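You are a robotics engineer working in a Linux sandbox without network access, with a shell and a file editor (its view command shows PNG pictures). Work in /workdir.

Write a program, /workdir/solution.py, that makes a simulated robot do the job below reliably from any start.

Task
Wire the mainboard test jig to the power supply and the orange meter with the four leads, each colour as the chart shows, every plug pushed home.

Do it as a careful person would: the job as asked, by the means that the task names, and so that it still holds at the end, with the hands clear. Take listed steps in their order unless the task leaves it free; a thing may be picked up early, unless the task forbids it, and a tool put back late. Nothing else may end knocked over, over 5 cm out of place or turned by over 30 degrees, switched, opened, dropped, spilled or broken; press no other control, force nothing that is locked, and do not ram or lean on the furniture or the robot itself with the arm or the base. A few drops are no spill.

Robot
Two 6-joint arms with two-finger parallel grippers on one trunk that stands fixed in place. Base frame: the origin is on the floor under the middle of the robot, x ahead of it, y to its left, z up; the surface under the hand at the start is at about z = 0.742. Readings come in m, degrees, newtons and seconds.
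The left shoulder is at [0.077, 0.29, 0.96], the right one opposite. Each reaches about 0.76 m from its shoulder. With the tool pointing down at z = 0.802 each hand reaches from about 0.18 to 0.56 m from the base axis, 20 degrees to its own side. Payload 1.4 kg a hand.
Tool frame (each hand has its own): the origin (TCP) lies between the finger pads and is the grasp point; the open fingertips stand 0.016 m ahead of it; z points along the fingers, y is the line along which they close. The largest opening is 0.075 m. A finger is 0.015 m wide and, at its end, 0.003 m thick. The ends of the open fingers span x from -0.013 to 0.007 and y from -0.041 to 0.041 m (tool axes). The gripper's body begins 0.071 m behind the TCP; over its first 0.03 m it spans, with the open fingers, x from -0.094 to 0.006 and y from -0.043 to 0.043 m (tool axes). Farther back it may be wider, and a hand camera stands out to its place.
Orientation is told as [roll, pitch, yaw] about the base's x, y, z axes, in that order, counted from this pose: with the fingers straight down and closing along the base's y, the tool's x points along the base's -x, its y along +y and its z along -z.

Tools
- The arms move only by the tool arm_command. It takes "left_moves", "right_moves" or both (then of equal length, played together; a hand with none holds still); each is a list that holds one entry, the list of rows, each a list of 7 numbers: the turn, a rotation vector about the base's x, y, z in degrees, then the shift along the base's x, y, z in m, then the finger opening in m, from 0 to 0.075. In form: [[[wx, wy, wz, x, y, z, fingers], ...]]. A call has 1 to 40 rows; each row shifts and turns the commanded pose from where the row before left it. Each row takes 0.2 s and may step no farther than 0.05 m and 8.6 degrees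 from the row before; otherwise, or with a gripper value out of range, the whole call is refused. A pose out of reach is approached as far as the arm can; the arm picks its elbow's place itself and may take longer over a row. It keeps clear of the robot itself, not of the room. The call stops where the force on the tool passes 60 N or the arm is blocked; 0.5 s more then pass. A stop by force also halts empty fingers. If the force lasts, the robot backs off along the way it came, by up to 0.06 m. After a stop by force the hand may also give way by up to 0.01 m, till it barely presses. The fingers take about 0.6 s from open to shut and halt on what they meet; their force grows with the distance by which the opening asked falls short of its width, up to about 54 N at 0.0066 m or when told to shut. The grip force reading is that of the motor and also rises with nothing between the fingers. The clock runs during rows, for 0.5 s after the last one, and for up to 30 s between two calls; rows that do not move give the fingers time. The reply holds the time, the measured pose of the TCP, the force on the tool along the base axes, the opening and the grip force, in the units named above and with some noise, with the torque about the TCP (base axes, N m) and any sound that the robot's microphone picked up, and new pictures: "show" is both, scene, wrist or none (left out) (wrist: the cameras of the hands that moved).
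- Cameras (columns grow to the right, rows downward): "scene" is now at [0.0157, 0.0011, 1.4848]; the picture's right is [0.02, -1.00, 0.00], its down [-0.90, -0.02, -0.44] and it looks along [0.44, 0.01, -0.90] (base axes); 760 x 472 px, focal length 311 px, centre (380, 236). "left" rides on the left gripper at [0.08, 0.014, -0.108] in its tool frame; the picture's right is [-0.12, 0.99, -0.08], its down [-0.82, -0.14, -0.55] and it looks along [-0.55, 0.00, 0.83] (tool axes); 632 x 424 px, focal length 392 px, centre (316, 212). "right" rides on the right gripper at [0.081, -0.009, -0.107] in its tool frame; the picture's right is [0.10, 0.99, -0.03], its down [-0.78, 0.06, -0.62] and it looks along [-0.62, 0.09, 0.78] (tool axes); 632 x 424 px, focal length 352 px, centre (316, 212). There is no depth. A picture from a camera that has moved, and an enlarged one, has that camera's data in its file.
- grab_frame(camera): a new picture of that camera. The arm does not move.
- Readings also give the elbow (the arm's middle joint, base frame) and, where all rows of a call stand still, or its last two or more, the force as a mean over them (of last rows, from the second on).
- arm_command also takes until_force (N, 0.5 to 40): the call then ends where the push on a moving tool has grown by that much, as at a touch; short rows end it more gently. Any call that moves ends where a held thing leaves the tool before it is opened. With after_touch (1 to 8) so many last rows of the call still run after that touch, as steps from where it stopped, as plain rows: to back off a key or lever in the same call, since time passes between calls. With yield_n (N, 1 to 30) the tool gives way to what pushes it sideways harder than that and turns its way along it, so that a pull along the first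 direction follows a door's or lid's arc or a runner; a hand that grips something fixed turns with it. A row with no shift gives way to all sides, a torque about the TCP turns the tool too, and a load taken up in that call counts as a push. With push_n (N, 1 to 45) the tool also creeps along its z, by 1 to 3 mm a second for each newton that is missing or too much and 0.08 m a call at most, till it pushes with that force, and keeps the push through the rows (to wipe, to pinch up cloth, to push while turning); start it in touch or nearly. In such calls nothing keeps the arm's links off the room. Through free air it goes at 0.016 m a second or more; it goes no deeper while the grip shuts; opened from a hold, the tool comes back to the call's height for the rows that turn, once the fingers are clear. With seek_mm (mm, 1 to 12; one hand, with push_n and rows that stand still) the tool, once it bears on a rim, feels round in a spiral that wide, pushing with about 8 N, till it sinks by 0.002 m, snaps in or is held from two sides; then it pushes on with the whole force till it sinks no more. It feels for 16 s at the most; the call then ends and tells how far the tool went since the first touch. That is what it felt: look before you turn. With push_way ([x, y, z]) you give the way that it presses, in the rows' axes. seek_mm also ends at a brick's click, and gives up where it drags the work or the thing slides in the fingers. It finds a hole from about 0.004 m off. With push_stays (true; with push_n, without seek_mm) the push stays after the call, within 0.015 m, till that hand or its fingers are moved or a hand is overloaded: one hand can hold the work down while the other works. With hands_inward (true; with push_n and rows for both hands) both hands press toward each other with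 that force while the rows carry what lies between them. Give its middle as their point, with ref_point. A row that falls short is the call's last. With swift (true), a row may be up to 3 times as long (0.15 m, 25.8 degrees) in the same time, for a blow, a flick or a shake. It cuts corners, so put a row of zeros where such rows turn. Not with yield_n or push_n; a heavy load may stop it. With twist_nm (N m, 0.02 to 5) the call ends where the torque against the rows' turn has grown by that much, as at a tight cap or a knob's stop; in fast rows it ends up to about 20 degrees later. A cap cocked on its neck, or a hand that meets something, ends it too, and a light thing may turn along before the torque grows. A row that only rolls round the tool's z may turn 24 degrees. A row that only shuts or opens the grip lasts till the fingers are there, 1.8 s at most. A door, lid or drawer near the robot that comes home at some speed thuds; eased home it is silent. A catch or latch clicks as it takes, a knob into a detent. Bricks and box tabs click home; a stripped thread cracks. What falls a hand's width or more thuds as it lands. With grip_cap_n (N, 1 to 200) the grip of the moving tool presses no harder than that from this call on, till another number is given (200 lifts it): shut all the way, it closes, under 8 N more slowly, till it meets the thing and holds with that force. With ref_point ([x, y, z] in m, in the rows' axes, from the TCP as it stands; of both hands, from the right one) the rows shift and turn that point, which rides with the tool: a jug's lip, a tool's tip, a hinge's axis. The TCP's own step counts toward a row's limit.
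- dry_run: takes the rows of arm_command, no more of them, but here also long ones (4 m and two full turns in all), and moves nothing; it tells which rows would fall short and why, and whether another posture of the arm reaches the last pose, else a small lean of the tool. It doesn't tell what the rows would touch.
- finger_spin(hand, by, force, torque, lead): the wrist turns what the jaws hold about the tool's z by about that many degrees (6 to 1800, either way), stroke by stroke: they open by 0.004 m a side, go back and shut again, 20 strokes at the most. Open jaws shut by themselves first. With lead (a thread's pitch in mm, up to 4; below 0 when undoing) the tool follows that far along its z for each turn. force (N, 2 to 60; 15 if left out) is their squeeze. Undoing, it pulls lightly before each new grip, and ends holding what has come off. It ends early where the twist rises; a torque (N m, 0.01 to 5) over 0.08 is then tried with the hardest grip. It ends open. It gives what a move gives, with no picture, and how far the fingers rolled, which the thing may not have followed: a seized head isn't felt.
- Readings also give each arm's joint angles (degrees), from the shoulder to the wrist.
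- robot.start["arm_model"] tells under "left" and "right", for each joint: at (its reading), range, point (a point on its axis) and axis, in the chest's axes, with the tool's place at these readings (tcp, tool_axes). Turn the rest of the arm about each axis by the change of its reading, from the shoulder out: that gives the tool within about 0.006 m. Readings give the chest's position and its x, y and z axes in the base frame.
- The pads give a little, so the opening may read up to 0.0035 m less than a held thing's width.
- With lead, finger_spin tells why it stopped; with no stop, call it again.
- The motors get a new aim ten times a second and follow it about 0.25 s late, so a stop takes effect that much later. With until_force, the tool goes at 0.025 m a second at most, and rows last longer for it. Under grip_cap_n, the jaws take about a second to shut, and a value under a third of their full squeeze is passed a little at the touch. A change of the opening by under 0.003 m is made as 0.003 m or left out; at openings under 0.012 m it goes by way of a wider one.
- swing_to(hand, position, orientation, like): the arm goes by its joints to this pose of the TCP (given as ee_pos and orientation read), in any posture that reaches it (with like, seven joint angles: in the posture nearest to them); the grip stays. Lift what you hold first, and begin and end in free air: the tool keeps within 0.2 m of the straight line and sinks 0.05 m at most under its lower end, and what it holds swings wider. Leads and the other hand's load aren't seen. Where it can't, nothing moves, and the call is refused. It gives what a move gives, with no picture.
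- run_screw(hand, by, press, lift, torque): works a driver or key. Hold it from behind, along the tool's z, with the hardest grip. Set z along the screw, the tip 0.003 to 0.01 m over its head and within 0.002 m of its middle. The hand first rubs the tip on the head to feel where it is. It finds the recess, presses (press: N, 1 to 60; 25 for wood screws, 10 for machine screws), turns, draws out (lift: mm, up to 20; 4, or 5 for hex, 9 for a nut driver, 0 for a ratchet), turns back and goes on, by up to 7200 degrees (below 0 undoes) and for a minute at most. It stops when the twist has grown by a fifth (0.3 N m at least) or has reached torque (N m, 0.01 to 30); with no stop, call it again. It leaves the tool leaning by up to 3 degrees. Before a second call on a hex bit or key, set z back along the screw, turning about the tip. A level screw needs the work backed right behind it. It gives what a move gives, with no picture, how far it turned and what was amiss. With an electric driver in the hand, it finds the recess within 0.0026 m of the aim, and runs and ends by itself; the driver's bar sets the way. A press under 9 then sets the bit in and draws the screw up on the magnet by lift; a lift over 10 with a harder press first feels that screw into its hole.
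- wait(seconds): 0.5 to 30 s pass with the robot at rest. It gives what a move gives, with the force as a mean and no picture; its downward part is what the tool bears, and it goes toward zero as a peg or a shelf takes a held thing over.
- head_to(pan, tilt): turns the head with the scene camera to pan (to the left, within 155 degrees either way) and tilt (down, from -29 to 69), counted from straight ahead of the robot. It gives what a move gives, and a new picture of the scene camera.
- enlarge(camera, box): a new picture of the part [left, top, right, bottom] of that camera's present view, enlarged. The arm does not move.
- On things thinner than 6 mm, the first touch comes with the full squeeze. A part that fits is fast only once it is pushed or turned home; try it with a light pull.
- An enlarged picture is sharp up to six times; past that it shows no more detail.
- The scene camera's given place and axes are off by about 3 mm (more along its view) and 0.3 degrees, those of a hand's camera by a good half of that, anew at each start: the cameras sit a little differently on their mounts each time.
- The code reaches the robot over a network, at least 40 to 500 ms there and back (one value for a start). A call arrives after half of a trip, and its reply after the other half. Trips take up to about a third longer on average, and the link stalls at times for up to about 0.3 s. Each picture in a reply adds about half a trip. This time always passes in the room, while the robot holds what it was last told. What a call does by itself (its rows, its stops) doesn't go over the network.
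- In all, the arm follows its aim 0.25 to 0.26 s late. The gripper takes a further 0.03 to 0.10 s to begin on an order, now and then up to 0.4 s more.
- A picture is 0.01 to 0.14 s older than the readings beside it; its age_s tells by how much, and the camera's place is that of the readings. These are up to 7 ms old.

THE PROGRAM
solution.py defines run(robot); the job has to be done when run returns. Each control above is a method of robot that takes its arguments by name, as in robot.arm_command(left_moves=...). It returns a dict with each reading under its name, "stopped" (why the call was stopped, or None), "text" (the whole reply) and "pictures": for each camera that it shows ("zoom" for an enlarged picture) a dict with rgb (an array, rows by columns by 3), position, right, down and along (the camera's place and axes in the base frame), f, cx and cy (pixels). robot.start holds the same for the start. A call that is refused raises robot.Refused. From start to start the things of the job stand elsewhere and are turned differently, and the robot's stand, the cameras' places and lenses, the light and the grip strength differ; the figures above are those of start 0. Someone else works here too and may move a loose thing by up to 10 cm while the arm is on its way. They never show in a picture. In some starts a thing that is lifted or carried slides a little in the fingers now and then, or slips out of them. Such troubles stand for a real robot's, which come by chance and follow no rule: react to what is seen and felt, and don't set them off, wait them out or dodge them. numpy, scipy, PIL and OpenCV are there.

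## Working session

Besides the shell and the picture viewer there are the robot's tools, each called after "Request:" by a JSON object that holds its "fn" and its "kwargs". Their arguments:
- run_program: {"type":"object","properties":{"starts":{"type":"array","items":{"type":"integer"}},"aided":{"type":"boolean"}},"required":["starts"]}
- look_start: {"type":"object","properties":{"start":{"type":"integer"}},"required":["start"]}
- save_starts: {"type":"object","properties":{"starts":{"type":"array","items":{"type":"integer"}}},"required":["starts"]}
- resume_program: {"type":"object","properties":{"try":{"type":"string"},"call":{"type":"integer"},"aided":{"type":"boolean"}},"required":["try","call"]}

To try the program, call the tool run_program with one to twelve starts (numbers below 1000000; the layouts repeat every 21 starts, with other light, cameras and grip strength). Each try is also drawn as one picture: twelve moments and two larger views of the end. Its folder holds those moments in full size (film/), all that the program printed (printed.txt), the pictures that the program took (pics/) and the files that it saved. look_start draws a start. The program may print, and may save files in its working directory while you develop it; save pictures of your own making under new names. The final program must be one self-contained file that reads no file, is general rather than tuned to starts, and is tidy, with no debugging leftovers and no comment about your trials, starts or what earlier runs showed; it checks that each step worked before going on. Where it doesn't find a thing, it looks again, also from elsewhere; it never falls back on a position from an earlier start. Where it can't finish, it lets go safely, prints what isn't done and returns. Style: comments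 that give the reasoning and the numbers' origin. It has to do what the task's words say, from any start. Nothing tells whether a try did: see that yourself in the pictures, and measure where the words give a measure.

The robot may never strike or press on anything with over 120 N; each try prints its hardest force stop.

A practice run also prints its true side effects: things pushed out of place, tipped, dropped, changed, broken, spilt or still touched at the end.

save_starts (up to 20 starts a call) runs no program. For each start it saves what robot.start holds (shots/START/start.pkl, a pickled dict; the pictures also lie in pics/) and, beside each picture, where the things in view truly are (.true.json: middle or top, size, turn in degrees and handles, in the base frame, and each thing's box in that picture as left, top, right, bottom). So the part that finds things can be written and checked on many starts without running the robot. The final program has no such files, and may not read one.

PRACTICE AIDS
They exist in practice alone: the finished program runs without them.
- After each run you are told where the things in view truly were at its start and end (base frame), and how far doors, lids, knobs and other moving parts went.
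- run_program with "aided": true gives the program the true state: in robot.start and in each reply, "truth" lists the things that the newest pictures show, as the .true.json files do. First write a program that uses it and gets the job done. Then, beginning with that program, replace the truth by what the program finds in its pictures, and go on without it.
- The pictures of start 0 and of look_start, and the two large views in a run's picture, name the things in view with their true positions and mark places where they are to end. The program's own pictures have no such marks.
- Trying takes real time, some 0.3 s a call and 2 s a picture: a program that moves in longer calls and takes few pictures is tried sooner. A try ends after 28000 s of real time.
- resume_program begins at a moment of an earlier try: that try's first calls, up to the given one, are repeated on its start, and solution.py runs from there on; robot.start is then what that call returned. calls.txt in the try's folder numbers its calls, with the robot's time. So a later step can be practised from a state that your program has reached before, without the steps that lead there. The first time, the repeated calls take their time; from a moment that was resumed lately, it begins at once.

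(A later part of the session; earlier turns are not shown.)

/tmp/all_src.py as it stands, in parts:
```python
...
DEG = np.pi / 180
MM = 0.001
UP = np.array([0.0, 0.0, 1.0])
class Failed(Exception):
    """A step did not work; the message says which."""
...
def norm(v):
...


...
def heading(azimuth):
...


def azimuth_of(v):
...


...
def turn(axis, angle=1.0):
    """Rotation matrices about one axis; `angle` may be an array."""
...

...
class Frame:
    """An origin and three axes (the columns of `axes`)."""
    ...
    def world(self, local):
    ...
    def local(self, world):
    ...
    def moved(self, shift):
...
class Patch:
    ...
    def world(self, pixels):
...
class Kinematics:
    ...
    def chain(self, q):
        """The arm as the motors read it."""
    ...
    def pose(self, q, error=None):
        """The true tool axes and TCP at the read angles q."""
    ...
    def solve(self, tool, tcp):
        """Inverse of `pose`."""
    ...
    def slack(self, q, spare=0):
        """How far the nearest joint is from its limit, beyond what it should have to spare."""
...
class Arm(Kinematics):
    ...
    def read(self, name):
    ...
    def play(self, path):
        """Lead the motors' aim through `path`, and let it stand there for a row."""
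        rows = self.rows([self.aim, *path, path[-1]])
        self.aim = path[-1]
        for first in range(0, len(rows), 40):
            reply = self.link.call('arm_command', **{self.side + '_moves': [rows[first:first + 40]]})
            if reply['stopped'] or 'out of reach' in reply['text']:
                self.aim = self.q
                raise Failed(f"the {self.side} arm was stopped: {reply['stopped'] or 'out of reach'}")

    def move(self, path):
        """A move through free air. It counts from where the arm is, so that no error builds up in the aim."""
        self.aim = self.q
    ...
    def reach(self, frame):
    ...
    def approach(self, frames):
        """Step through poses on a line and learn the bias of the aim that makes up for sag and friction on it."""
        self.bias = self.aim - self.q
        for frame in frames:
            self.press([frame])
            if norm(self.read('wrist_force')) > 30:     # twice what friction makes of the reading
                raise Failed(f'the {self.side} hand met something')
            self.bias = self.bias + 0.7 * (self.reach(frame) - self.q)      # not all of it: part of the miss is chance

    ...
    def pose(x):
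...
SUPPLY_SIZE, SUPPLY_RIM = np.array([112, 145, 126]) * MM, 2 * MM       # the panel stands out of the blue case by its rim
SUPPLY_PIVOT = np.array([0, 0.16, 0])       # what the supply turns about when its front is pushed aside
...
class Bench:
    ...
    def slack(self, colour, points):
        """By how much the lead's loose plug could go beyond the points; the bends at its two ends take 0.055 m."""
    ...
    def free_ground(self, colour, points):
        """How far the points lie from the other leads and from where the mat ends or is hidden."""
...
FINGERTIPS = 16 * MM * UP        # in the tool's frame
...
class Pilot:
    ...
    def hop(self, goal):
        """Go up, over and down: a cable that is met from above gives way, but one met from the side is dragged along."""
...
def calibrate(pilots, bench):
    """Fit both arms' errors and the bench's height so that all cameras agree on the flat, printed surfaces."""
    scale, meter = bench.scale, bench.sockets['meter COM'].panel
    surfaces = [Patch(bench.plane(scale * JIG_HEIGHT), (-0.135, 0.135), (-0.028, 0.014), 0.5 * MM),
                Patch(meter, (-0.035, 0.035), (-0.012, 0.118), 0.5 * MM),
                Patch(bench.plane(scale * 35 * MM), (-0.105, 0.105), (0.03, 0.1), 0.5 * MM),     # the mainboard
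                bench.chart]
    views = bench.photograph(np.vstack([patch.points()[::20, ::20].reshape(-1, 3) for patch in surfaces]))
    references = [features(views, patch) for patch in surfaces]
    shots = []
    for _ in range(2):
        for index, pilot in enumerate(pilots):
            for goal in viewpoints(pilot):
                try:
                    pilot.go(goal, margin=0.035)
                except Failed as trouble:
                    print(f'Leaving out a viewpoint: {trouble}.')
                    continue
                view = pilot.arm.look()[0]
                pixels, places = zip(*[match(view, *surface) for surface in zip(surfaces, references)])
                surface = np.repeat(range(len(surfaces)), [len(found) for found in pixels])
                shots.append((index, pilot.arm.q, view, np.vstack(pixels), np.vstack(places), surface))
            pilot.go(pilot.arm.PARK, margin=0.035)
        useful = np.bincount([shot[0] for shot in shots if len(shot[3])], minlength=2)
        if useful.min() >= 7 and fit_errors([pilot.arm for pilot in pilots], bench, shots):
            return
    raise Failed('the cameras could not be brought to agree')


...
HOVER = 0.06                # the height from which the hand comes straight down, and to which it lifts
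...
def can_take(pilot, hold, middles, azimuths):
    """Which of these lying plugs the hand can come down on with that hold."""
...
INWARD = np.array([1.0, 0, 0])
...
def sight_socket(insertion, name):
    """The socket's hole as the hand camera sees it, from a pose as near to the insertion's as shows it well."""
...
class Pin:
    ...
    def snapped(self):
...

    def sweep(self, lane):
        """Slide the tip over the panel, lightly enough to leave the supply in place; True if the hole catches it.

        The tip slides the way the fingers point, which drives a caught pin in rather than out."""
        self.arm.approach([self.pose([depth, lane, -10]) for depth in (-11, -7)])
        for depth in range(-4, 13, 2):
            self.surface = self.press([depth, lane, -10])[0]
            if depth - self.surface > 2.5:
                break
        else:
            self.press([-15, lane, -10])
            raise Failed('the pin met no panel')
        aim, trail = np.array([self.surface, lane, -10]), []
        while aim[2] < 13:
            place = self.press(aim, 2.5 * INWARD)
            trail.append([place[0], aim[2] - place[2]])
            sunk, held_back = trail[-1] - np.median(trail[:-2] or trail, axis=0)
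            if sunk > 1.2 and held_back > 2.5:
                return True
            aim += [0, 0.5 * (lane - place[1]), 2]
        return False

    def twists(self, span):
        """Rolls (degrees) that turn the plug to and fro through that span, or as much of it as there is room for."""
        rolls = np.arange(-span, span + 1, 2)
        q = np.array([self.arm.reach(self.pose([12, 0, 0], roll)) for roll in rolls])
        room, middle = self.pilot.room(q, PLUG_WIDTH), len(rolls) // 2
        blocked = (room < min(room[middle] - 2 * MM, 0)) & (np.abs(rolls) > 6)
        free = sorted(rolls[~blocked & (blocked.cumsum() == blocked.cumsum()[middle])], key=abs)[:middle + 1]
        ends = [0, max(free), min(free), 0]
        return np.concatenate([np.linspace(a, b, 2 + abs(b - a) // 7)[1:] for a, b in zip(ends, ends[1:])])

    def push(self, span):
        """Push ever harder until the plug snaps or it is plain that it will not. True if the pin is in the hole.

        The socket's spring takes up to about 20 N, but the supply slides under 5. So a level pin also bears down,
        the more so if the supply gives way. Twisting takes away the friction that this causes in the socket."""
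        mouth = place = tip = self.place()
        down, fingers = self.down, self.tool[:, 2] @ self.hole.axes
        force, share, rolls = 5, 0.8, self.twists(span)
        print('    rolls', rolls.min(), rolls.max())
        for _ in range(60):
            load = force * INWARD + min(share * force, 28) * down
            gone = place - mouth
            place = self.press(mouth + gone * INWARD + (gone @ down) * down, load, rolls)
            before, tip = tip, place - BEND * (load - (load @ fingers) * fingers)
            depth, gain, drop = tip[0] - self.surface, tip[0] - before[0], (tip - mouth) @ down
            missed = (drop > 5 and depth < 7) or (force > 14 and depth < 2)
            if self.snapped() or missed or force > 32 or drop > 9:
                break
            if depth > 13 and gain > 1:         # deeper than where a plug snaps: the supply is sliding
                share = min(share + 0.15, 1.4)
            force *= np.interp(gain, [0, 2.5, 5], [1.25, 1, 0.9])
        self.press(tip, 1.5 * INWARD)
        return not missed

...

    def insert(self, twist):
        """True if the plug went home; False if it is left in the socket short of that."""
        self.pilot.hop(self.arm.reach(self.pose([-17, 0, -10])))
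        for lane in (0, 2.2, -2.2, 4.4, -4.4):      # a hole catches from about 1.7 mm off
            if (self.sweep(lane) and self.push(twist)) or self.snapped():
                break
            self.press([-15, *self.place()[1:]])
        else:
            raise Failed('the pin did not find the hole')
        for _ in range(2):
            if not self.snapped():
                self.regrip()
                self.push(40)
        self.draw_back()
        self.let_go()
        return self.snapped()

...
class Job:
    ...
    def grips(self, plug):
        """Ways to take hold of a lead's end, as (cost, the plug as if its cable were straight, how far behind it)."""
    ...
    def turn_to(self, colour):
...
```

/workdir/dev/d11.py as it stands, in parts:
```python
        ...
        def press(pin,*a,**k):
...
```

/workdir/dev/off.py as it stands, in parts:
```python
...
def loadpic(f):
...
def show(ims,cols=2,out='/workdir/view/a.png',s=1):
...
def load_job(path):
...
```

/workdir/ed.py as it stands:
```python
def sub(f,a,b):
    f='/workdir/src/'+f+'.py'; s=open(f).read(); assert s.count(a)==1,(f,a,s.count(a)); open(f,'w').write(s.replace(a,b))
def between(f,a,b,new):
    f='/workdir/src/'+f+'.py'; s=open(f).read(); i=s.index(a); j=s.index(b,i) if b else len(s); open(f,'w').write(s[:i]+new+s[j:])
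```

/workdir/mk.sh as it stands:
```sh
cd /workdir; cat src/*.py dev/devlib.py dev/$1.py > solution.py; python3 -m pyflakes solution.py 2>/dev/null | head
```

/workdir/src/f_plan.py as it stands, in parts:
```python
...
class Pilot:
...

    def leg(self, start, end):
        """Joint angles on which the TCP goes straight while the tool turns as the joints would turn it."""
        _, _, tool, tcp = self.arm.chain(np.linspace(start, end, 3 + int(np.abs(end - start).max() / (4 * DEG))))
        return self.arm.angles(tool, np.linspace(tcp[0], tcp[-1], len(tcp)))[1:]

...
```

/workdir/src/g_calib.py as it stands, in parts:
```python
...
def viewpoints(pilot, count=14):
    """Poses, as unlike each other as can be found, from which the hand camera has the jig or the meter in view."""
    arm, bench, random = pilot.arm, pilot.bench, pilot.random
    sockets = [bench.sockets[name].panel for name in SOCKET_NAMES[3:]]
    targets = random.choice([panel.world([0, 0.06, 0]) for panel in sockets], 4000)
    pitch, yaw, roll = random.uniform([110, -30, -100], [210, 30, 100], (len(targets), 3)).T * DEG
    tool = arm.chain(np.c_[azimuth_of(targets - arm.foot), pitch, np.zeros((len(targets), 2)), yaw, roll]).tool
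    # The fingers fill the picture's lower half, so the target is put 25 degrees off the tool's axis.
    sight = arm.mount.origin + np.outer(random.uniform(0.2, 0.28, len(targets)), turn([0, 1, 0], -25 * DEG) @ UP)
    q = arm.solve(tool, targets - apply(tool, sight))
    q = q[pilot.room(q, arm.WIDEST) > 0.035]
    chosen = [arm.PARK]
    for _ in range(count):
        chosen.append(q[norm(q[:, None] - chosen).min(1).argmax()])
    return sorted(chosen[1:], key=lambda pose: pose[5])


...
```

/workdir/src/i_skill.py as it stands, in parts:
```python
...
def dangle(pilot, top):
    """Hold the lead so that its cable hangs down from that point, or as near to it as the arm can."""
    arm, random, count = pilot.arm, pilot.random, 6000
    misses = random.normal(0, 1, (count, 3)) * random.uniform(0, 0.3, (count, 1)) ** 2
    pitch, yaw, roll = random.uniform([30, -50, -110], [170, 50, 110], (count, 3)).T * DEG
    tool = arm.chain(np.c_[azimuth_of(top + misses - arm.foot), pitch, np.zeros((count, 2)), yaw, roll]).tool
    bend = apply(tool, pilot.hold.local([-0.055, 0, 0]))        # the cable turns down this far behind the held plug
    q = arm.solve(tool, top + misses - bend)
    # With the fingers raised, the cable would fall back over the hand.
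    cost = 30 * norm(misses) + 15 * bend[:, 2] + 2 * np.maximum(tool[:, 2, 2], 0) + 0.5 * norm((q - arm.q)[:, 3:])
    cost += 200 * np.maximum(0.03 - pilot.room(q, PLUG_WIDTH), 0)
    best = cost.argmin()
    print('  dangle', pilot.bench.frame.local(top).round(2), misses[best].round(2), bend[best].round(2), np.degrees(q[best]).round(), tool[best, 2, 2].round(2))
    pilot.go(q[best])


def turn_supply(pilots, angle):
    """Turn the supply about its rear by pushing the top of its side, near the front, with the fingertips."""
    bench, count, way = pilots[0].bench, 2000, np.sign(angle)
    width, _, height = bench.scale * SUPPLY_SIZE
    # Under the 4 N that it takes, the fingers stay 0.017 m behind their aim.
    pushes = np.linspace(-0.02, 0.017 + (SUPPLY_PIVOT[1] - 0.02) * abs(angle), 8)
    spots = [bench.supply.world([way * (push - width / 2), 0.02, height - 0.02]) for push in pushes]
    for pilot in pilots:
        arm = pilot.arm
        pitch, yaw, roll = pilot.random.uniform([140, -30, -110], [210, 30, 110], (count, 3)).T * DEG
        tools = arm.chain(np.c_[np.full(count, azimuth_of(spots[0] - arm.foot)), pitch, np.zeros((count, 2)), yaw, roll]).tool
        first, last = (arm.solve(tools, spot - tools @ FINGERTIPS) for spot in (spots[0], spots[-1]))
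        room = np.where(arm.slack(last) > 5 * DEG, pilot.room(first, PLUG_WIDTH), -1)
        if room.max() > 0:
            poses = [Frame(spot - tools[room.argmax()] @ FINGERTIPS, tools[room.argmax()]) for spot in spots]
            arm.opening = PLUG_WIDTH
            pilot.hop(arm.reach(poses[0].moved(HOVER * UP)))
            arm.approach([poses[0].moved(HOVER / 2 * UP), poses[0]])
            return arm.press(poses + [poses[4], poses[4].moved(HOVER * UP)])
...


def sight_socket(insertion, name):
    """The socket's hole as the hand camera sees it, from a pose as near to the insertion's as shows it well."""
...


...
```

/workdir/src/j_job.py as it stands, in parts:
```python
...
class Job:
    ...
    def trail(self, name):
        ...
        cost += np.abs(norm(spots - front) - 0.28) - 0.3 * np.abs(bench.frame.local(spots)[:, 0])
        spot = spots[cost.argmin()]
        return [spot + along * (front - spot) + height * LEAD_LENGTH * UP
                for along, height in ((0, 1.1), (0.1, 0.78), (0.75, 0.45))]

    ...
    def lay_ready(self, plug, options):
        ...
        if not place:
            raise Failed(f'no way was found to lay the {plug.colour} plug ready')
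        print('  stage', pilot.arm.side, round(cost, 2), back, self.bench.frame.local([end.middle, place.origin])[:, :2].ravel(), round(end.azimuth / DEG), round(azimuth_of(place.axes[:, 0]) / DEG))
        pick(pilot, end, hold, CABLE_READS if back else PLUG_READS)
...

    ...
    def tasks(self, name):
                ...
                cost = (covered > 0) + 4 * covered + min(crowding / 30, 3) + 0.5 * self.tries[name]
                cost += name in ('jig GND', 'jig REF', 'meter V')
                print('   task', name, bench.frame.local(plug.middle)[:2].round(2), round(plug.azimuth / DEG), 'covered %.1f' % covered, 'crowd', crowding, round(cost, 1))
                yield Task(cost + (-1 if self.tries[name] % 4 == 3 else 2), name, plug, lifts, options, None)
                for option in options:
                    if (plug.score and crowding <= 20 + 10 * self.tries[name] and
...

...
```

```bash
cd /workdir && grep -v "^ *$" runs/049_start29/printed.txt | cut -c1-600; ls runs/049_start29/pics
```

```text
   task meter COM [ 0.32 -0.09] 351 covered 0.0 crowd 24 1.3
   task meter V [ 0.34 -0.06] 51 covered 0.7 crowd 36 6.1
meter COM blue [ 0.32 -0.09] ('right', 0.7, array([-0.64,  0.  ,  0.77]))
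  touch -4 [-0.5 -0.2 -3.1] [-5.1, -1.3, 5.7]
  grip 0.0105 [ 0.5  0.5 -2.4] [-2.9, -1.2, 3.0]
  ring plain 0.72 [-0.8 -1.9  0. ] [-0.7 -1.7 -0.7]
    press [ -4   0 -10] 0 0 [-4.8  0.1 -9.8] [-2. -0.  0.]
[{'name': 'orange meter', 'centre': [0.623, -0.047, 0.767], 'size': [0.083, 0.145, 0.036], 'yaw': -60.0, 'tilt': 0, 'foot_top_z': [0.749, 0.785]}]
{'name': 'blue banana plug', 'centre': [0.577, -0.082, 0.811], 'size': [0.012, 0.012, 0.044], 'yaw': -3.0, 'tilt': 3, 'foot_top_z': [0.788, 0.833]}
[ 0.5796 -0.0708  0.781 ] [[ 0.     -0.9982  0.0601]
 [ 0.      0.0601  0.9982]
 [-1.      0.      0.    ]] [ 0.5802 -0.0692  0.7816]
TRUE [-30.    1.9 -11.3] yaw -3.0 tilt 3 [([0.623, -0.047, 0.767], 0)]
    press [ -2   0 -10] 0 0 [ -2.7   0.1 -10.4] [-2.  0. -0.]
    press [  0   0 -10] 0 0 [ -0.7   0.3 -10.2] [-1. -0. -0.]
    press [  2   0 -10] 0 0 [  1.8   0.3 -10.5] [-1.  1.  0.]
TRUE [-23.    1.8 -12.3] yaw -3.0 tilt 3 [([0.623, -0.047, 0.767], 0)]
    press [  4   0 -10] 0 0 [  2.3   0.3 -10.3] [-3. -0.  0.]
    press [  6   0 -10] 0 0 [ 2.1  1.3 -8.4] [-4.  1. -0.]
    press [  2.1   0.  -10. ] 2.5 0 [ 2.6  1.5 -8.5] [-3.  2. -0.]
TRUE [-23.    1.8 -12.3] yaw -4.0 tilt 4 [([0.623, -0.047, 0.767], 0)]
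    press [ 2.1 -0.7 -8. ] 2.5 0 [ 2.8  1.7 -8.3] [-3.  2. -1.]
    press [ 2.1 -1.6 -6. ] 2.5 0 [ 3.1  1.7 -7.4] [-6.  6. -3.]
    press [ 2.1 -2.4 -4. ] 2.5 0 [ 3.2  2.1 -7.5] [-6.  6. -5.]
TRUE [-23.    1.8 -12.3] yaw -4.0 tilt 3 [([0.623, -0.047, 0.767], 0)]
    press [ 2.1 -3.4 -2. ] 2.5 0 [ 3.4  2.2 -6.6] [-7.  6. -6.]
    press [ 2.1 -4.5  0. ] 2.5 0 [ 3.4  1.5 -5.6] [-8.  7. -7.]
    press [ 2.1 -5.3  2. ] 2.5 0 [ 3.4  1.1 -4.4] [-7.  7. -6.]
TRUE [-23.   -0.1 -10.2] yaw -4.0 tilt 3 [([0.623, -0.047, 0.767], 0)]
    press [ 2.1 -5.8  4. ] 2.5 0 [ 3.5  0.  -2.3] [-8.  7. -5.]
    press [ 2.1 -5.8  6. ] 2.5 0 [ 3.6  0.2 -1.8] [-8.  7. -7.]
    press [ 2.1 -5.9  8. ] 2.5 0 [ 3.3 -2.3  2.8] [-7.  5. -5.]
TRUE [-23.   -2.6  -2. ] yaw -4.0 tilt 3 [([0.623, -0.047, 0.767], 0)]
    press [ 2.1 -4.8 10. ] 2.5 0 [ 3.1 -2.1  3.5] [-7. -0. -7.]
    press [ 2.1 -3.7 12. ] 2.5 0 [ 3.2 -1.6  4.5] [-8.  5. -7.]
    press [-15.   -1.6   4.5] 0 0 [-11.2  -0.9   3.9] [ 1. -5. -1.]
TRUE [-34.   -0.5  -0.1] yaw -4.0 tilt 3 [([0.623, -0.047, 0.767], 0)]
    press [ -4.    2.2 -10. ] 0 0 [ -6.3   1.1 -10.5] [-0. -2.  0.]
    press [ -2.    2.2 -10. ] 0 0 [ -5.2   1.4 -10.4] [-1.  0.  1.]
    press [ -5.2   2.2 -10. ] 2.5 0 [  0.5   4.1 -13.2] [ 1. -4. -0.]
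TRUE [-23.    5.6 -15.5] yaw -4.0 tilt 2 [([0.623, -0.047, 0.767], 0)]
, in insert
    if (self.sweep(lane) and self.push(twist)) or self.snapped():
        ~~~~~~~~~~^^^^^^
  File "solution.py", line 1297, in sweep
    place = self.press(aim, 2.5 * INWARD)
  File "solution.py", line 1692, in press
    if n[0]>21: raise KeyError
                ^^^^^^^^^^^^^^
KeyError
652_zoom.json
652_zoom.png
670_right.json
670_right.png
671_zoom.json
671_zoom.png
678_right.json
678_right.png
682_right.json
682_right.png
686_right.json
686_right.png
687_scene.json
687_scene.png
688_zoom.json
688_zoom.png
692_right.json
692_right.png
696_right.json
696_right.png
698_scene.json
698_scene.png
699_zoom.json
699_zoom.png
702_right.json
702_right.png
706_right.json
706_right.png
712_right.json
712_right.png
```

```bash
cd /workdir && cat mont.py | head -20; python3 - <<'E'
exec(open('/workdir/dev/off.py').read())
R='runs/049_start29/pics/'
show([loadpic(R+f+'.png')['rgb'] for f in ('671_zoom','688_zoom','699_zoom','686_right')],2)
E
```

```text
import sys,cv2,numpy as np
def mont(files,out,cols=2,w=760,h=472):
    ims=[]
    for f in files:
        im=cv2.imread(f) if isinstance(f,str) else f
        s=min(w/im.shape[1],h/im.shape[0])
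        if s!=1: im=cv2.resize(im,None,fx=s,fy=s,interpolation=cv2.INTER_AREA if s<1 else cv2.INTER_CUBIC)
        c=np.zeros((h,w,3),np.uint8); c[:im.shape[0],:im.shape[1]]=im[:h,:w]
        if isinstance(f,str): cv2.putText(c,f.split('/')[-1][:-4],(3,12),0,0.45,(255,0,255),1)
        ims.append(c)
    while len(ims)%cols: ims.append(np.zeros((h,w,3),np.uint8))
    cv2.imwrite(out,np.vstack([np.hstack(ims[i:i+cols]) for i in range(0,len(ims),cols)]))
if __name__=='__main__':
    cols,w,h=map(int,sys.argv[1].split(','))
    mont(sys.argv[2:],'view/a.png',cols,w,h)
```

View /workdir/view/a.png

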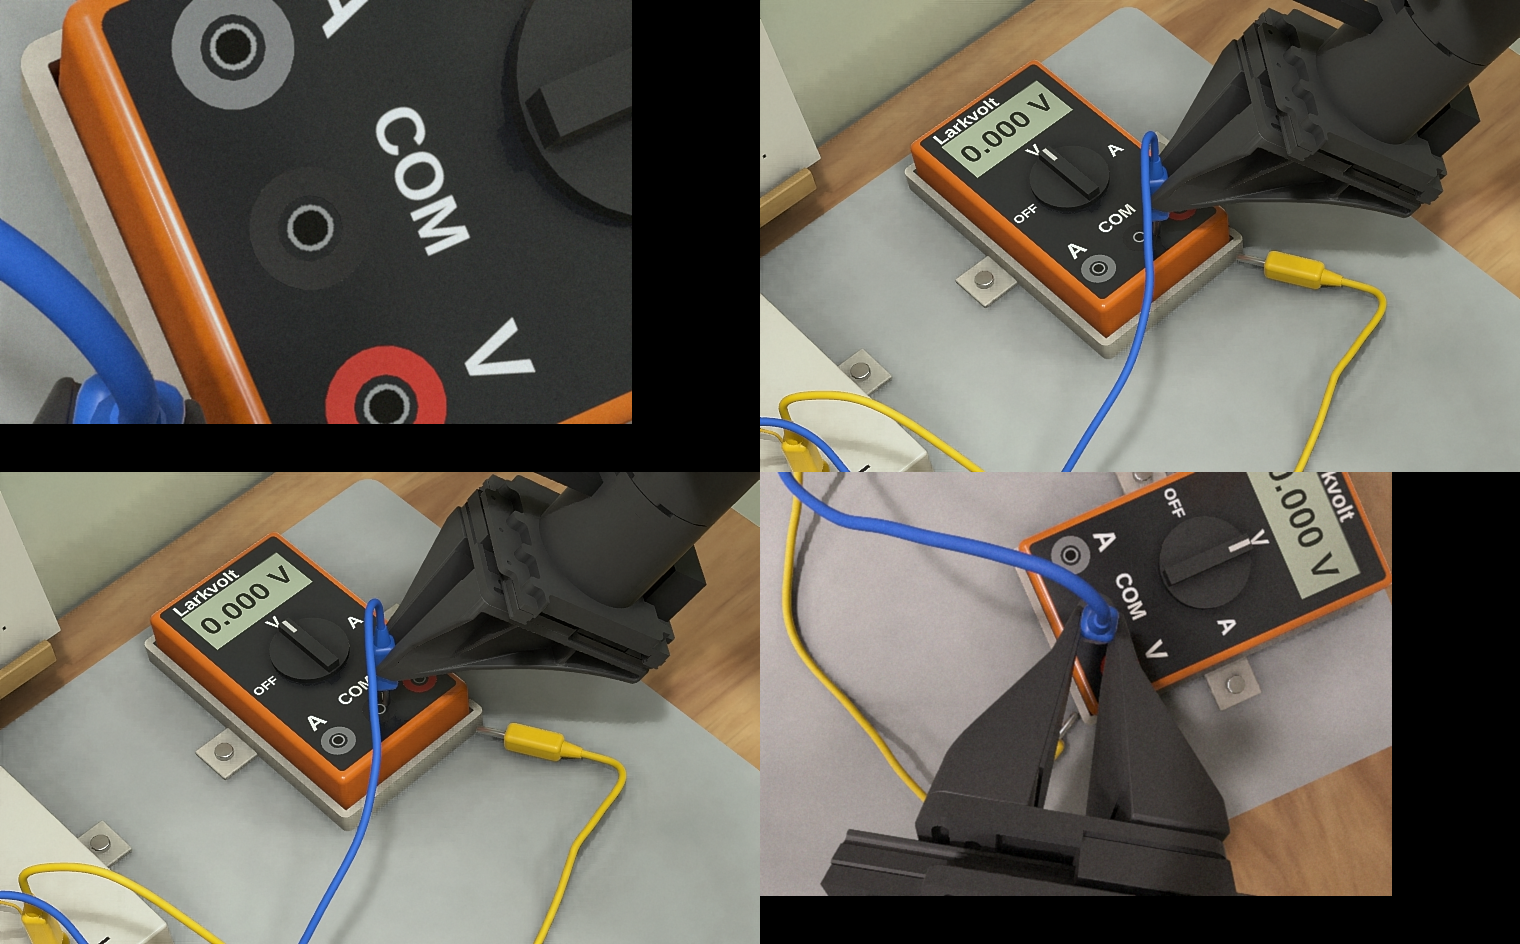

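```bash
cd /workdir && cp -r src old/src_049 && python3 - <<'E'
import sys; sys.path.insert(0,'/workdir')
from ed import *
sub('c_arm','''        self.aim = self.q
        self.play(path)

''','''        self.aim = self.q
        self.play(path)
        self.bias = self.aim - self.q

''')
sub('c_arm','''        self.bias = self.aim - self.q
        for frame in frames:''','''        for frame in frames:''')
between('i_skill','    def sweep(self, lane):','    def twists(','''    def land(self, lane, along):
        """Set the tip on the panel, which is where it stays behind its aim and gets no farther."""
        self.arm.approach([self.pose([depth, lane, along]) for depth in (-12, -9, -6.5)])
        for depth in range(-4, 15, 2):
            before, self.surface = self.place()[0], self.press([depth, lane, along])[0]
            if depth - self.surface > 2.5 and self.surface - before < 0.9 or depth - self.surface > 5:
                return
        self.press([-15, lane, along])
        raise Failed('the pin met no panel')

    def sweep(self, lane, along):
        """Slide the tip over the panel, lightly enough to leave the supply in place; True if it seems to be caught.

        The tip slides the way the fingers point, which drives a caught pin in rather than out."""
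        self.land(lane, along)
        aim, place, trail = np.array([self.surface, lane, along]), self.place(), []
        while True:
            before, place = place, self.press(aim, 2.5 * INWARD)
            lag = aim[2] - place[2]
            trail.append([place[0], lag])
            self.surface, drag = np.median(trail[:-2] or trail, axis=0)
            if (place[0] - self.surface > 1.5 and lag - drag > 2.5) or lag > 10:
                return True
            if place[2] - 0.6 * lag > 8:        # the arm bends, so the tip drags still farther behind than is read
                return False
            steer = 0.25 * np.clip(place[2] - before[2], 0, 2) * (lane - place[1])
            aim[1:] = np.clip(aim[1] + steer, lane - 3, lane + 3), aim[2] + 2

''')
sub('i_skill','''        for _ in range(60):
            load''','''        for count in range(60):
            load''')
sub('i_skill','''            missed = (drop > 5 and depth < 7) or (force > 14 and depth < 2)
''','''            # The first 7 mm of a socket are free, and it keeps a level pin from dropping.
            missed = (count > 1 and place[0] - self.surface < 4.5) or (drop > 5 and depth < 7)
''')
between('i_skill','    def insert(self, twist):','        for _ in range(2):\n            if not self.snapped','''    def enter(self, twist):
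        """Search lane by lane. Where it was only friction that caught the tip, it is set down again farther on."""
        self.pilot.hop(self.arm.reach(self.pose([-17, 0, -10])))
        for lane in (0, 2.2, -2.2, 4.4, -4.4):      # a hole catches from about 1.7 mm off
            along, caught = -10, True
            while caught and along < 5:
                caught = self.sweep(lane, along)
                if self.snapped() or (caught and self.push(twist)):
                    return
                along = max(along + 2.5, self.place()[2] - 3)
                self.press([-16, *self.place()[1:]])
        raise Failed('the pin did not find the hole')

    def insert(self, twist):
        """True if the plug went home; False if it is left in the socket short of that."""
        self.enter(twist)
''')
E
cat > t8.py <<'E'
exec(open('/workdir/dev/off.py').read())
job=load_job('runs/048_start29/s9.pkl'); b=job.bench
plug=[p for p in b.plugs if p.colour=='black'][0]
print(b.supply.local(plug.middle), (plug.azimuth-azimuth_of(b.supply.axes[:,0]))/DEG)
job.turn_to('black')
def hold2(lean,ca,back,th,tilt=0,yaw=0):
    axes = turn(UP,yaw)@turn([1,0,0],tilt)@turn([0, 1, 0], -lean) @ np.diag([1.0, -1, -1] if ca else [-1.0, 1, -1])
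    tips = np.array([[0,0,16],[-12.5, 13, 16], [-12.5,-13,16], [6, 13, 16],[6,-13,16]]) * MM @ axes.T
    return Frame([-back - tips[0, 0], -tips[0,1], -tips[:, 2].min() - th / 2], axes)
for pilot in job.pilots:
  for ca in (True,False):
    for yaw in (0,-25,25):
      print(pilot.arm.side,ca,yaw,[(l,t) for l in (-45,-25,0,25,45) for t in (-30,-15,0,15,30) if can_take(pilot,hold2(l*DEG,ca,0,0.012,t*DEG,yaw*DEG),plug.middle,[plug.azimuth])[0]])
print([(round(c,1),round(k,3)) for c,e,k in job.grips(plug)])
E
python3 t8.py
```

```text
[-0.0072 -0.0186  0.0059] 185.3198368667387
left True 0 []
left True -25 []
left True 25 []
left False 0 []
left False -25 []
left False 25 []
right True 0 []
right True -25 []
right True 25 []
right False 0 []
right False -25 [(45, -30)]
right False 25 []
[(np.float64(0.0), 0), (np.float64(2.0), np.float64(0.068)), (np.float64(2.2), np.float64(0.077)), (np.float64(2.3), np.float64(0.085)), (np.float64(2.4), np.float64(0.094)), (np.float64(2.5), np.float64(0.102))]
```

```bash
cd /workdir && sed -i 's/s9.pkl/s6.pkl/' t8.py && python3 t8.py; ls runs/048_start29/ | head -50; python3 mont.py 2,760,472 runs/048_start29/film/*1[01]*.png 2>/dev/null; ls runs/048_start29/film
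```

```text
[ 0.036  -0.0186  0.0059] 195.67864932174018
left True 0 []
left True -25 []
left True 25 []
left False 0 []
left False -25 []
left False 25 []
right True 0 []
right True -25 []
right True 25 []
right False 0 []
right False -25 [(45, -30)]
right False 25 []
[(np.float64(0.0), 0), (np.float64(2.0), np.float64(0.042)), (np.float64(3.2), np.float64(0.05)), (np.float64(4.4), np.float64(0.059)), (np.float64(5.6), np.float64(0.068)), (np.float64(7.5), np.float64(0.077)), (np.float64(7.9), np.float64(0.085))]
calls.txt
film
film.png
hang_1_0.jpg
hang_2_0.jpg
hang_3_0.jpg
hang_6_0.jpg
log.pkl
pics
printed.txt
s0.pkl
s1.pkl
s10.pkl
s11.pkl
s12.pkl
s13.pkl
s14.pkl
s15.pkl
s16.pkl
s17.pkl
s18.pkl
s19.pkl
s2.pkl
s20.pkl
s21.pkl
s22.pkl
s23.pkl
s24.pkl
s3.pkl
s4.pkl
s5.pkl
s6.pkl
s7.pkl
s8.pkl
s9.pkl
solution.py
00_0s.png
01_79s.png
02_236s.png
03_427s.png
04_665s.png
05_940s.png
06_1096s.png
07_1402s.png
08_1624s.png
09_1861s.png
10_2041s.png
11_2175s.png
```

```bash
cd /workdir && python3 - <<'E'
import sys; sys.path.insert(0,'/workdir')
from ed import *
between('i_skill','def turn_supply(','def sight_socket(','''def shove(pilots, spots):
    """Lead the shut fingertips along a level line of points, leaning as there is the most room. False if no arm can."""
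    for pilot in pilots:
        arm, tools = pilot.arm, pilot.postures(np.tile(spots[0], (2000, 1)), [130, -35, -110], [220, 35, 110])
        above, first, last = (arm.solve(tools, spot - tools @ FINGERTIPS)
                              for spot in (spots[0] + HOVER * UP, spots[0], spots[-1]))
        room = np.where(arm.slack(last) > 5 * DEG, np.minimum(pilot.room(above, 0), pilot.room(first, 0)), -1)
        if room.max() > 0:
            poses = [Frame(spot - tools[room.argmax()] @ FINGERTIPS, tools[room.argmax()]) for spot in spots]
            arm.opening = 0
            pilot.hop(above[room.argmax()])
            arm.approach([poses[0].moved(share * HOVER * UP) for share in (0.6, 0.3)])
            halfway = poses[len(poses) // 2]
            arm.press(poses + [halfway, halfway.moved(HOVER * UP)])
            return True
    return False


def turn_supply(pilots, angle):
    """Turn the supply about its rear by pushing the top of its side, near the front."""
    bench = pilots[0].bench
    width, _, height = bench.scale * SUPPLY_SIZE
    # Under the 4 N that it takes, the fingertips stay 0.02 m behind their aim.
    pushes = np.linspace(-0.02, 0.02 + (SUPPLY_PIVOT[1] - 0.02) * abs(angle), 8)
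    if not shove(pilots, [bench.supply.world([np.sign(angle) * (push - width / 2), 0.02, height - 0.02])
                          for push in pushes]):
        raise Failed('neither arm can turn the supply')


def rake(pilots, plug):
    """Draw a plug out into the open by its sleeve, body or pin: shut fingers get in where open ones do not."""
    bench, random = pilots[0].bench, pilots[0].random
    lines = [plug.middle + along * MM * heading(plug.azimuth) - 2 * MM * UP +
             np.outer(np.linspace(-gap * MM, 0.09, 8), heading(plug.azimuth + way * DEG))
             for along, gap in ((-22, 12), (0, 16), (22, 12)) for way in (-120, -90, -60, 60, 90, 120)]
    lines.sort(key=lambda line: -bench.free_ground(plug.colour, line).sum() * random.uniform(0.7, 1))
    if not any(shove(pilots, line) for line in lines[:9]):
        raise Failed(f'no way was found to get at the {plug.colour} plug')


''')
sub('i_skill','''    pitch, yaw, roll = random.uniform([30, -50, -110], [170, 50, 110], (count, 3)).T * DEG
    tool = arm.chain(np.c_[azimuth_of(top + misses - arm.foot), pitch, np.zeros((count, 2)), yaw, roll]).tool
''','''    tool = pilot.postures(top + misses, [30, -50, -110], [170, 50, 110])
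''')
sub('g_calib','''    pitch, yaw, roll = random.uniform([110, -30, -100], [210, 30, 100], (len(targets), 3)).T * DEG
    tool = arm.chain(np.c_[azimuth_of(targets - arm.foot), pitch, np.zeros((len(targets), 2)), yaw, roll]).tool
''','''    tool = pilot.postures(targets, [110, -30, -100], [210, 30, 100])
''')
sub('f_plan','''    def leg(self, start, end):''','''    def postures(self, points, low, high):
        """Tool axes for an arm that is turned toward each point, drawn from a range of the hand's pitch (180 is
        straight down) and the wrist's yaw and roll, in degrees."""
        pitch, yaw, roll = self.random.uniform(low, high, (len(points), 3)).T * DEG
        return self.arm.chain(np.c_[azimuth_of(points - self.arm.foot), pitch, 0 * yaw, 0 * yaw, yaw, roll]).tool

    def leg(self, start, end):''')
sub('j_job','''            raise Failed(f'no way was found to lay the {plug.colour} plug ready')
''','''            print('  rake')
            return rake(self.pilots, plug)
''')
sub('j_job','''        spot = spots[cost.argmin()]
''','''        cost += 3 * np.maximum(0.14 - norm(spots - bench.supply.origin), 0)     # its tall case would bar the hand
        spot = spots[cost.argmin()]
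''')
sub('j_job','''                cost += name in ('jig GND', 'jig REF', 'meter V')
''','''                cost += name in ('jig GND', 'jig REF', 'meter V')
                # A plug in front of the supply goes before another one is plugged in above it.
                cost -= 3 * ('supply' in name and norm(plug.middle - bench.supply.origin) < 0.08)
''')
E
sed -i "s#^RESUME=.*#RESUME=('/workdir/runs/048_start29/s9.pkl',516)#; s/^STEPS=.*/STEPS=12/" dev/d6.py; bash mk.sh d6
```

```text
(no output)
```

Request:
{"fn": "resume_program", "kwargs": {"try": "048_start29", "call": 516}}

```text
start 29: the program ran to its end; ended at 2083 s after 578 calls; force stops 0; side effects: rig meter tipped; picture: runs/050_start29/film.png
truly, at the start (base frame, m): red patch lead middle [0.313, 0.124, 0.753]; red banana plug middle [0.256, 0.336, 0.755], turned -15.0 degrees; red banana plug middle [0.402, -0.081, 0.755], turned 48.0 degrees; yellow patch lead middle [0.401, 0.034, 0.753]; yellow banana plug middle [0.263, 0.219, 0.755], turned 26.0 degrees; yellow banana plug middle [0.486, -0.172, 0.755], turned 5.0 degrees; black patch lead middle [0.319, 0.127, 0.753]; black banana plug middle [0.197, 0.297, 0.755], turned -5.0 degrees; black banana plug middle [0.521, 0.022, 0.755], turned 78.0 degrees; blue patch lead middle [0.355, -0.118, 0.751]; blue banana plug middle [0.236, 0.081, 0.755], turned 37.0 degrees; blue banana plug middle [0.515, -0.247, 0.755], turned 92.0 degrees; small power supply middle [0.314, 0.451, 0.812], turned -43.0 degrees
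truly, at the end (base frame, m): red patch lead middle [0.322, 0.228, 0.774]; red banana plug middle [0.387, 0.269, 0.786], turned 136.0 degrees; red banana plug middle [0.324, 0.353, 0.782], turned -34.0 degrees; yellow patch lead middle [0.44, -0.042, 0.791]; yellow banana plug middle [0.49, 0.094, 0.786], turned 72.0 degrees; yellow banana plug middle [0.51, -0.2, 0.816], turned -153.0 degrees; black patch lead middle [0.371, 0.282, 0.793]; black banana plug middle [0.416, 0.219, 0.786], turned -99.0 degrees; black banana plug middle [0.265, 0.39, 0.782], turned 146.0 degrees; blue patch lead middle [0.481, -0.02, 0.784]; blue banana plug middle [0.46, 0.144, 0.785], turned 125.0 degrees; blue banana plug middle [0.511, -0.201, 0.79], turned -157.0 degrees
```

```bash
cd /workdir && W=700 python3 ins.py runs/050_start29; ls runs/050_start29/*.pkl
```

```text
== runs/050_start29
supply - black [-0.24 -0.05] None
  rake
 <s10@532> supply - black [-0.18 -0.07] None
  rake
 <s11@548> supply - black [-0.14 -0.06] None
  stage left 0.67 0 [-0.1392 -0.0554 -0.0512 -0.1516] 237 -121
   g10.8 <s12@586> supply - black [-0.05 -0.15] ('left', 3.8, ([0.98, 0.  , 0.19]))
   g10.8 r0.85[1.3 1.5 1.3]      |t -4 -2 -0 1 2 2 |s(-0) 1.5 1.7 1.9 1.7 2.5 4.9 6.2 |p(-0.7,-1.4) 10 13 16 17 |uF5/5 17
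 <s13@639> meter COM blue [ 0.3  -0.14] None
  stage right 4.4 0.045365117671804504 [ 0.302  -0.1441  0.3087 -0.0876] -24 -27
   g2.4 <s14@678> meter COM blue [ 0.31 -0.09] None
  stage right 3.33 0 [ 0.3116 -0.0872  0.3693 -0.1372] 345 -21
   g10.8 <s15@717> meter COM blue [ 0.37 -0.14] ('right', 0.7, ([-0.64,  0.  ,  0.77]))
   g10.8 r0.71[-12.6 14.1  4.2] r0.63[-0.9 -2.1 -0.9]      |t -1 -1 -0 1 2 2 |s(1) 2.6 2.7 2.6 2.8 3.0 3.3 3.2 3.2 3.3 3.4 3.3 3.4 3.4 3.3 3.0 3.0 3.0 |t -11 -7 |s(4) -2.2 -3.0 -3.2 -2.8 -3.5 -3.7 -3.9 -3.7 -3.9 -3.7 -3.7 -3.6 -3.2 -1.0 |t -16 -4 -1 1 2 2 2 |s(-1) 2.4 2.7 2.7 2.5 2.7 2.9 3.1 3.0 2.9 2.9 2.8 3.0 3.2 3.0 2.8 2.9 2.7 |t -13 -7 |s(5) -3.9 -3.2 -3.0 -2.8 -3.3 -3.0 -3.3 -2.4 -2.9 -3.2 -3.4 -2.3 -2.4 -2.0 |t -14 -5 -5 |s(-2) 0.3 0.5 -1.7 -1.2 -0.8 0.0 -0.4 -0.3 -0.3 -0.2 0.0 0.1 -0.9 |t -16
meter COM: the pin did not find the hole.
 <s16@874> meter COM blue [ 0.25 -0.09] None
  stage right 0.5 0 [ 0.2539 -0.0948  0.2415 -0.0874] 320 -42
   g10.8 <s17@913> meter COM blue [ 0.25 -0.09] ('right', 0.4, ([0.87, 0.  , 0.48]))
   g10.8 r0.7[-12.4 15.2  1.2] r0.59[ 0.9 -1.4 0.1]      |t -4 -2 -1 -1 |s(-0) -0.9 -0.3 -0.2 0.4 0.7 3.5 3.6 |p(1.6,-2.2) 9 12 14 16 |uF7/4 15
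 <s18@965> meter V yellow [ 0.35 -0.05] ('right', 0.7, ([-0.64,  0.  ,  0.77]))
   g10.8 r0.82[-2.9 0.1 -0.5]      |t -5 -2 -0 2 4 5 6 6 |s(1) 6.2 6.2 6.0 5.9 6.4 6.5 9.0 12.1 12.4 |p(-0.4,0.8) 18 19
['right hand out of reach, approached as far as the arm can: row 6 (row 6: joint 3 at its end (1 is at the shoulder); short by 0.001 m and 3.0 degrees)']
meter V: the right arm was stopped: out of reach.
Clearing away: the right hand met something.
Clearing away: the right hand met something.
Clearing away: the right hand met something.
 <s19@1035> UNSEEN ['meter COM']
meter COM blue [ 0.38 -0.11] None
  stage right 3.11 0.06554655257178132 [ 0.3707 -0.0535  0.3243 -0.1213] -13 4
   g25.4meter COM: the fingers stayed 25.4 mm apart and did not get the blue lead.
 <s20@1055> meter V yellow [ 0.42 -0.09] None
  stage right 3.7 0.09965488999824883 [ 0.4418 -0.0537  0.3576 -0.1657] -51 -60
   g1.9 <s21@1094> Not done: meter COM has no plug; meter V has no plug.
runs/050_start29/log.pkl
runs/050_start29/s10.pkl
runs/050_start29/s11.pkl
runs/050_start29/s12.pkl
runs/050_start29/s13.pkl
runs/050_start29/s14.pkl
runs/050_start29/s15.pkl
runs/050_start29/s16.pkl
runs/050_start29/s17.pkl
runs/050_start29/s18.pkl
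runs/050_start29/s19.pkl
runs/050_start29/s20.pkl
runs/050_start29/s21.pkl
```

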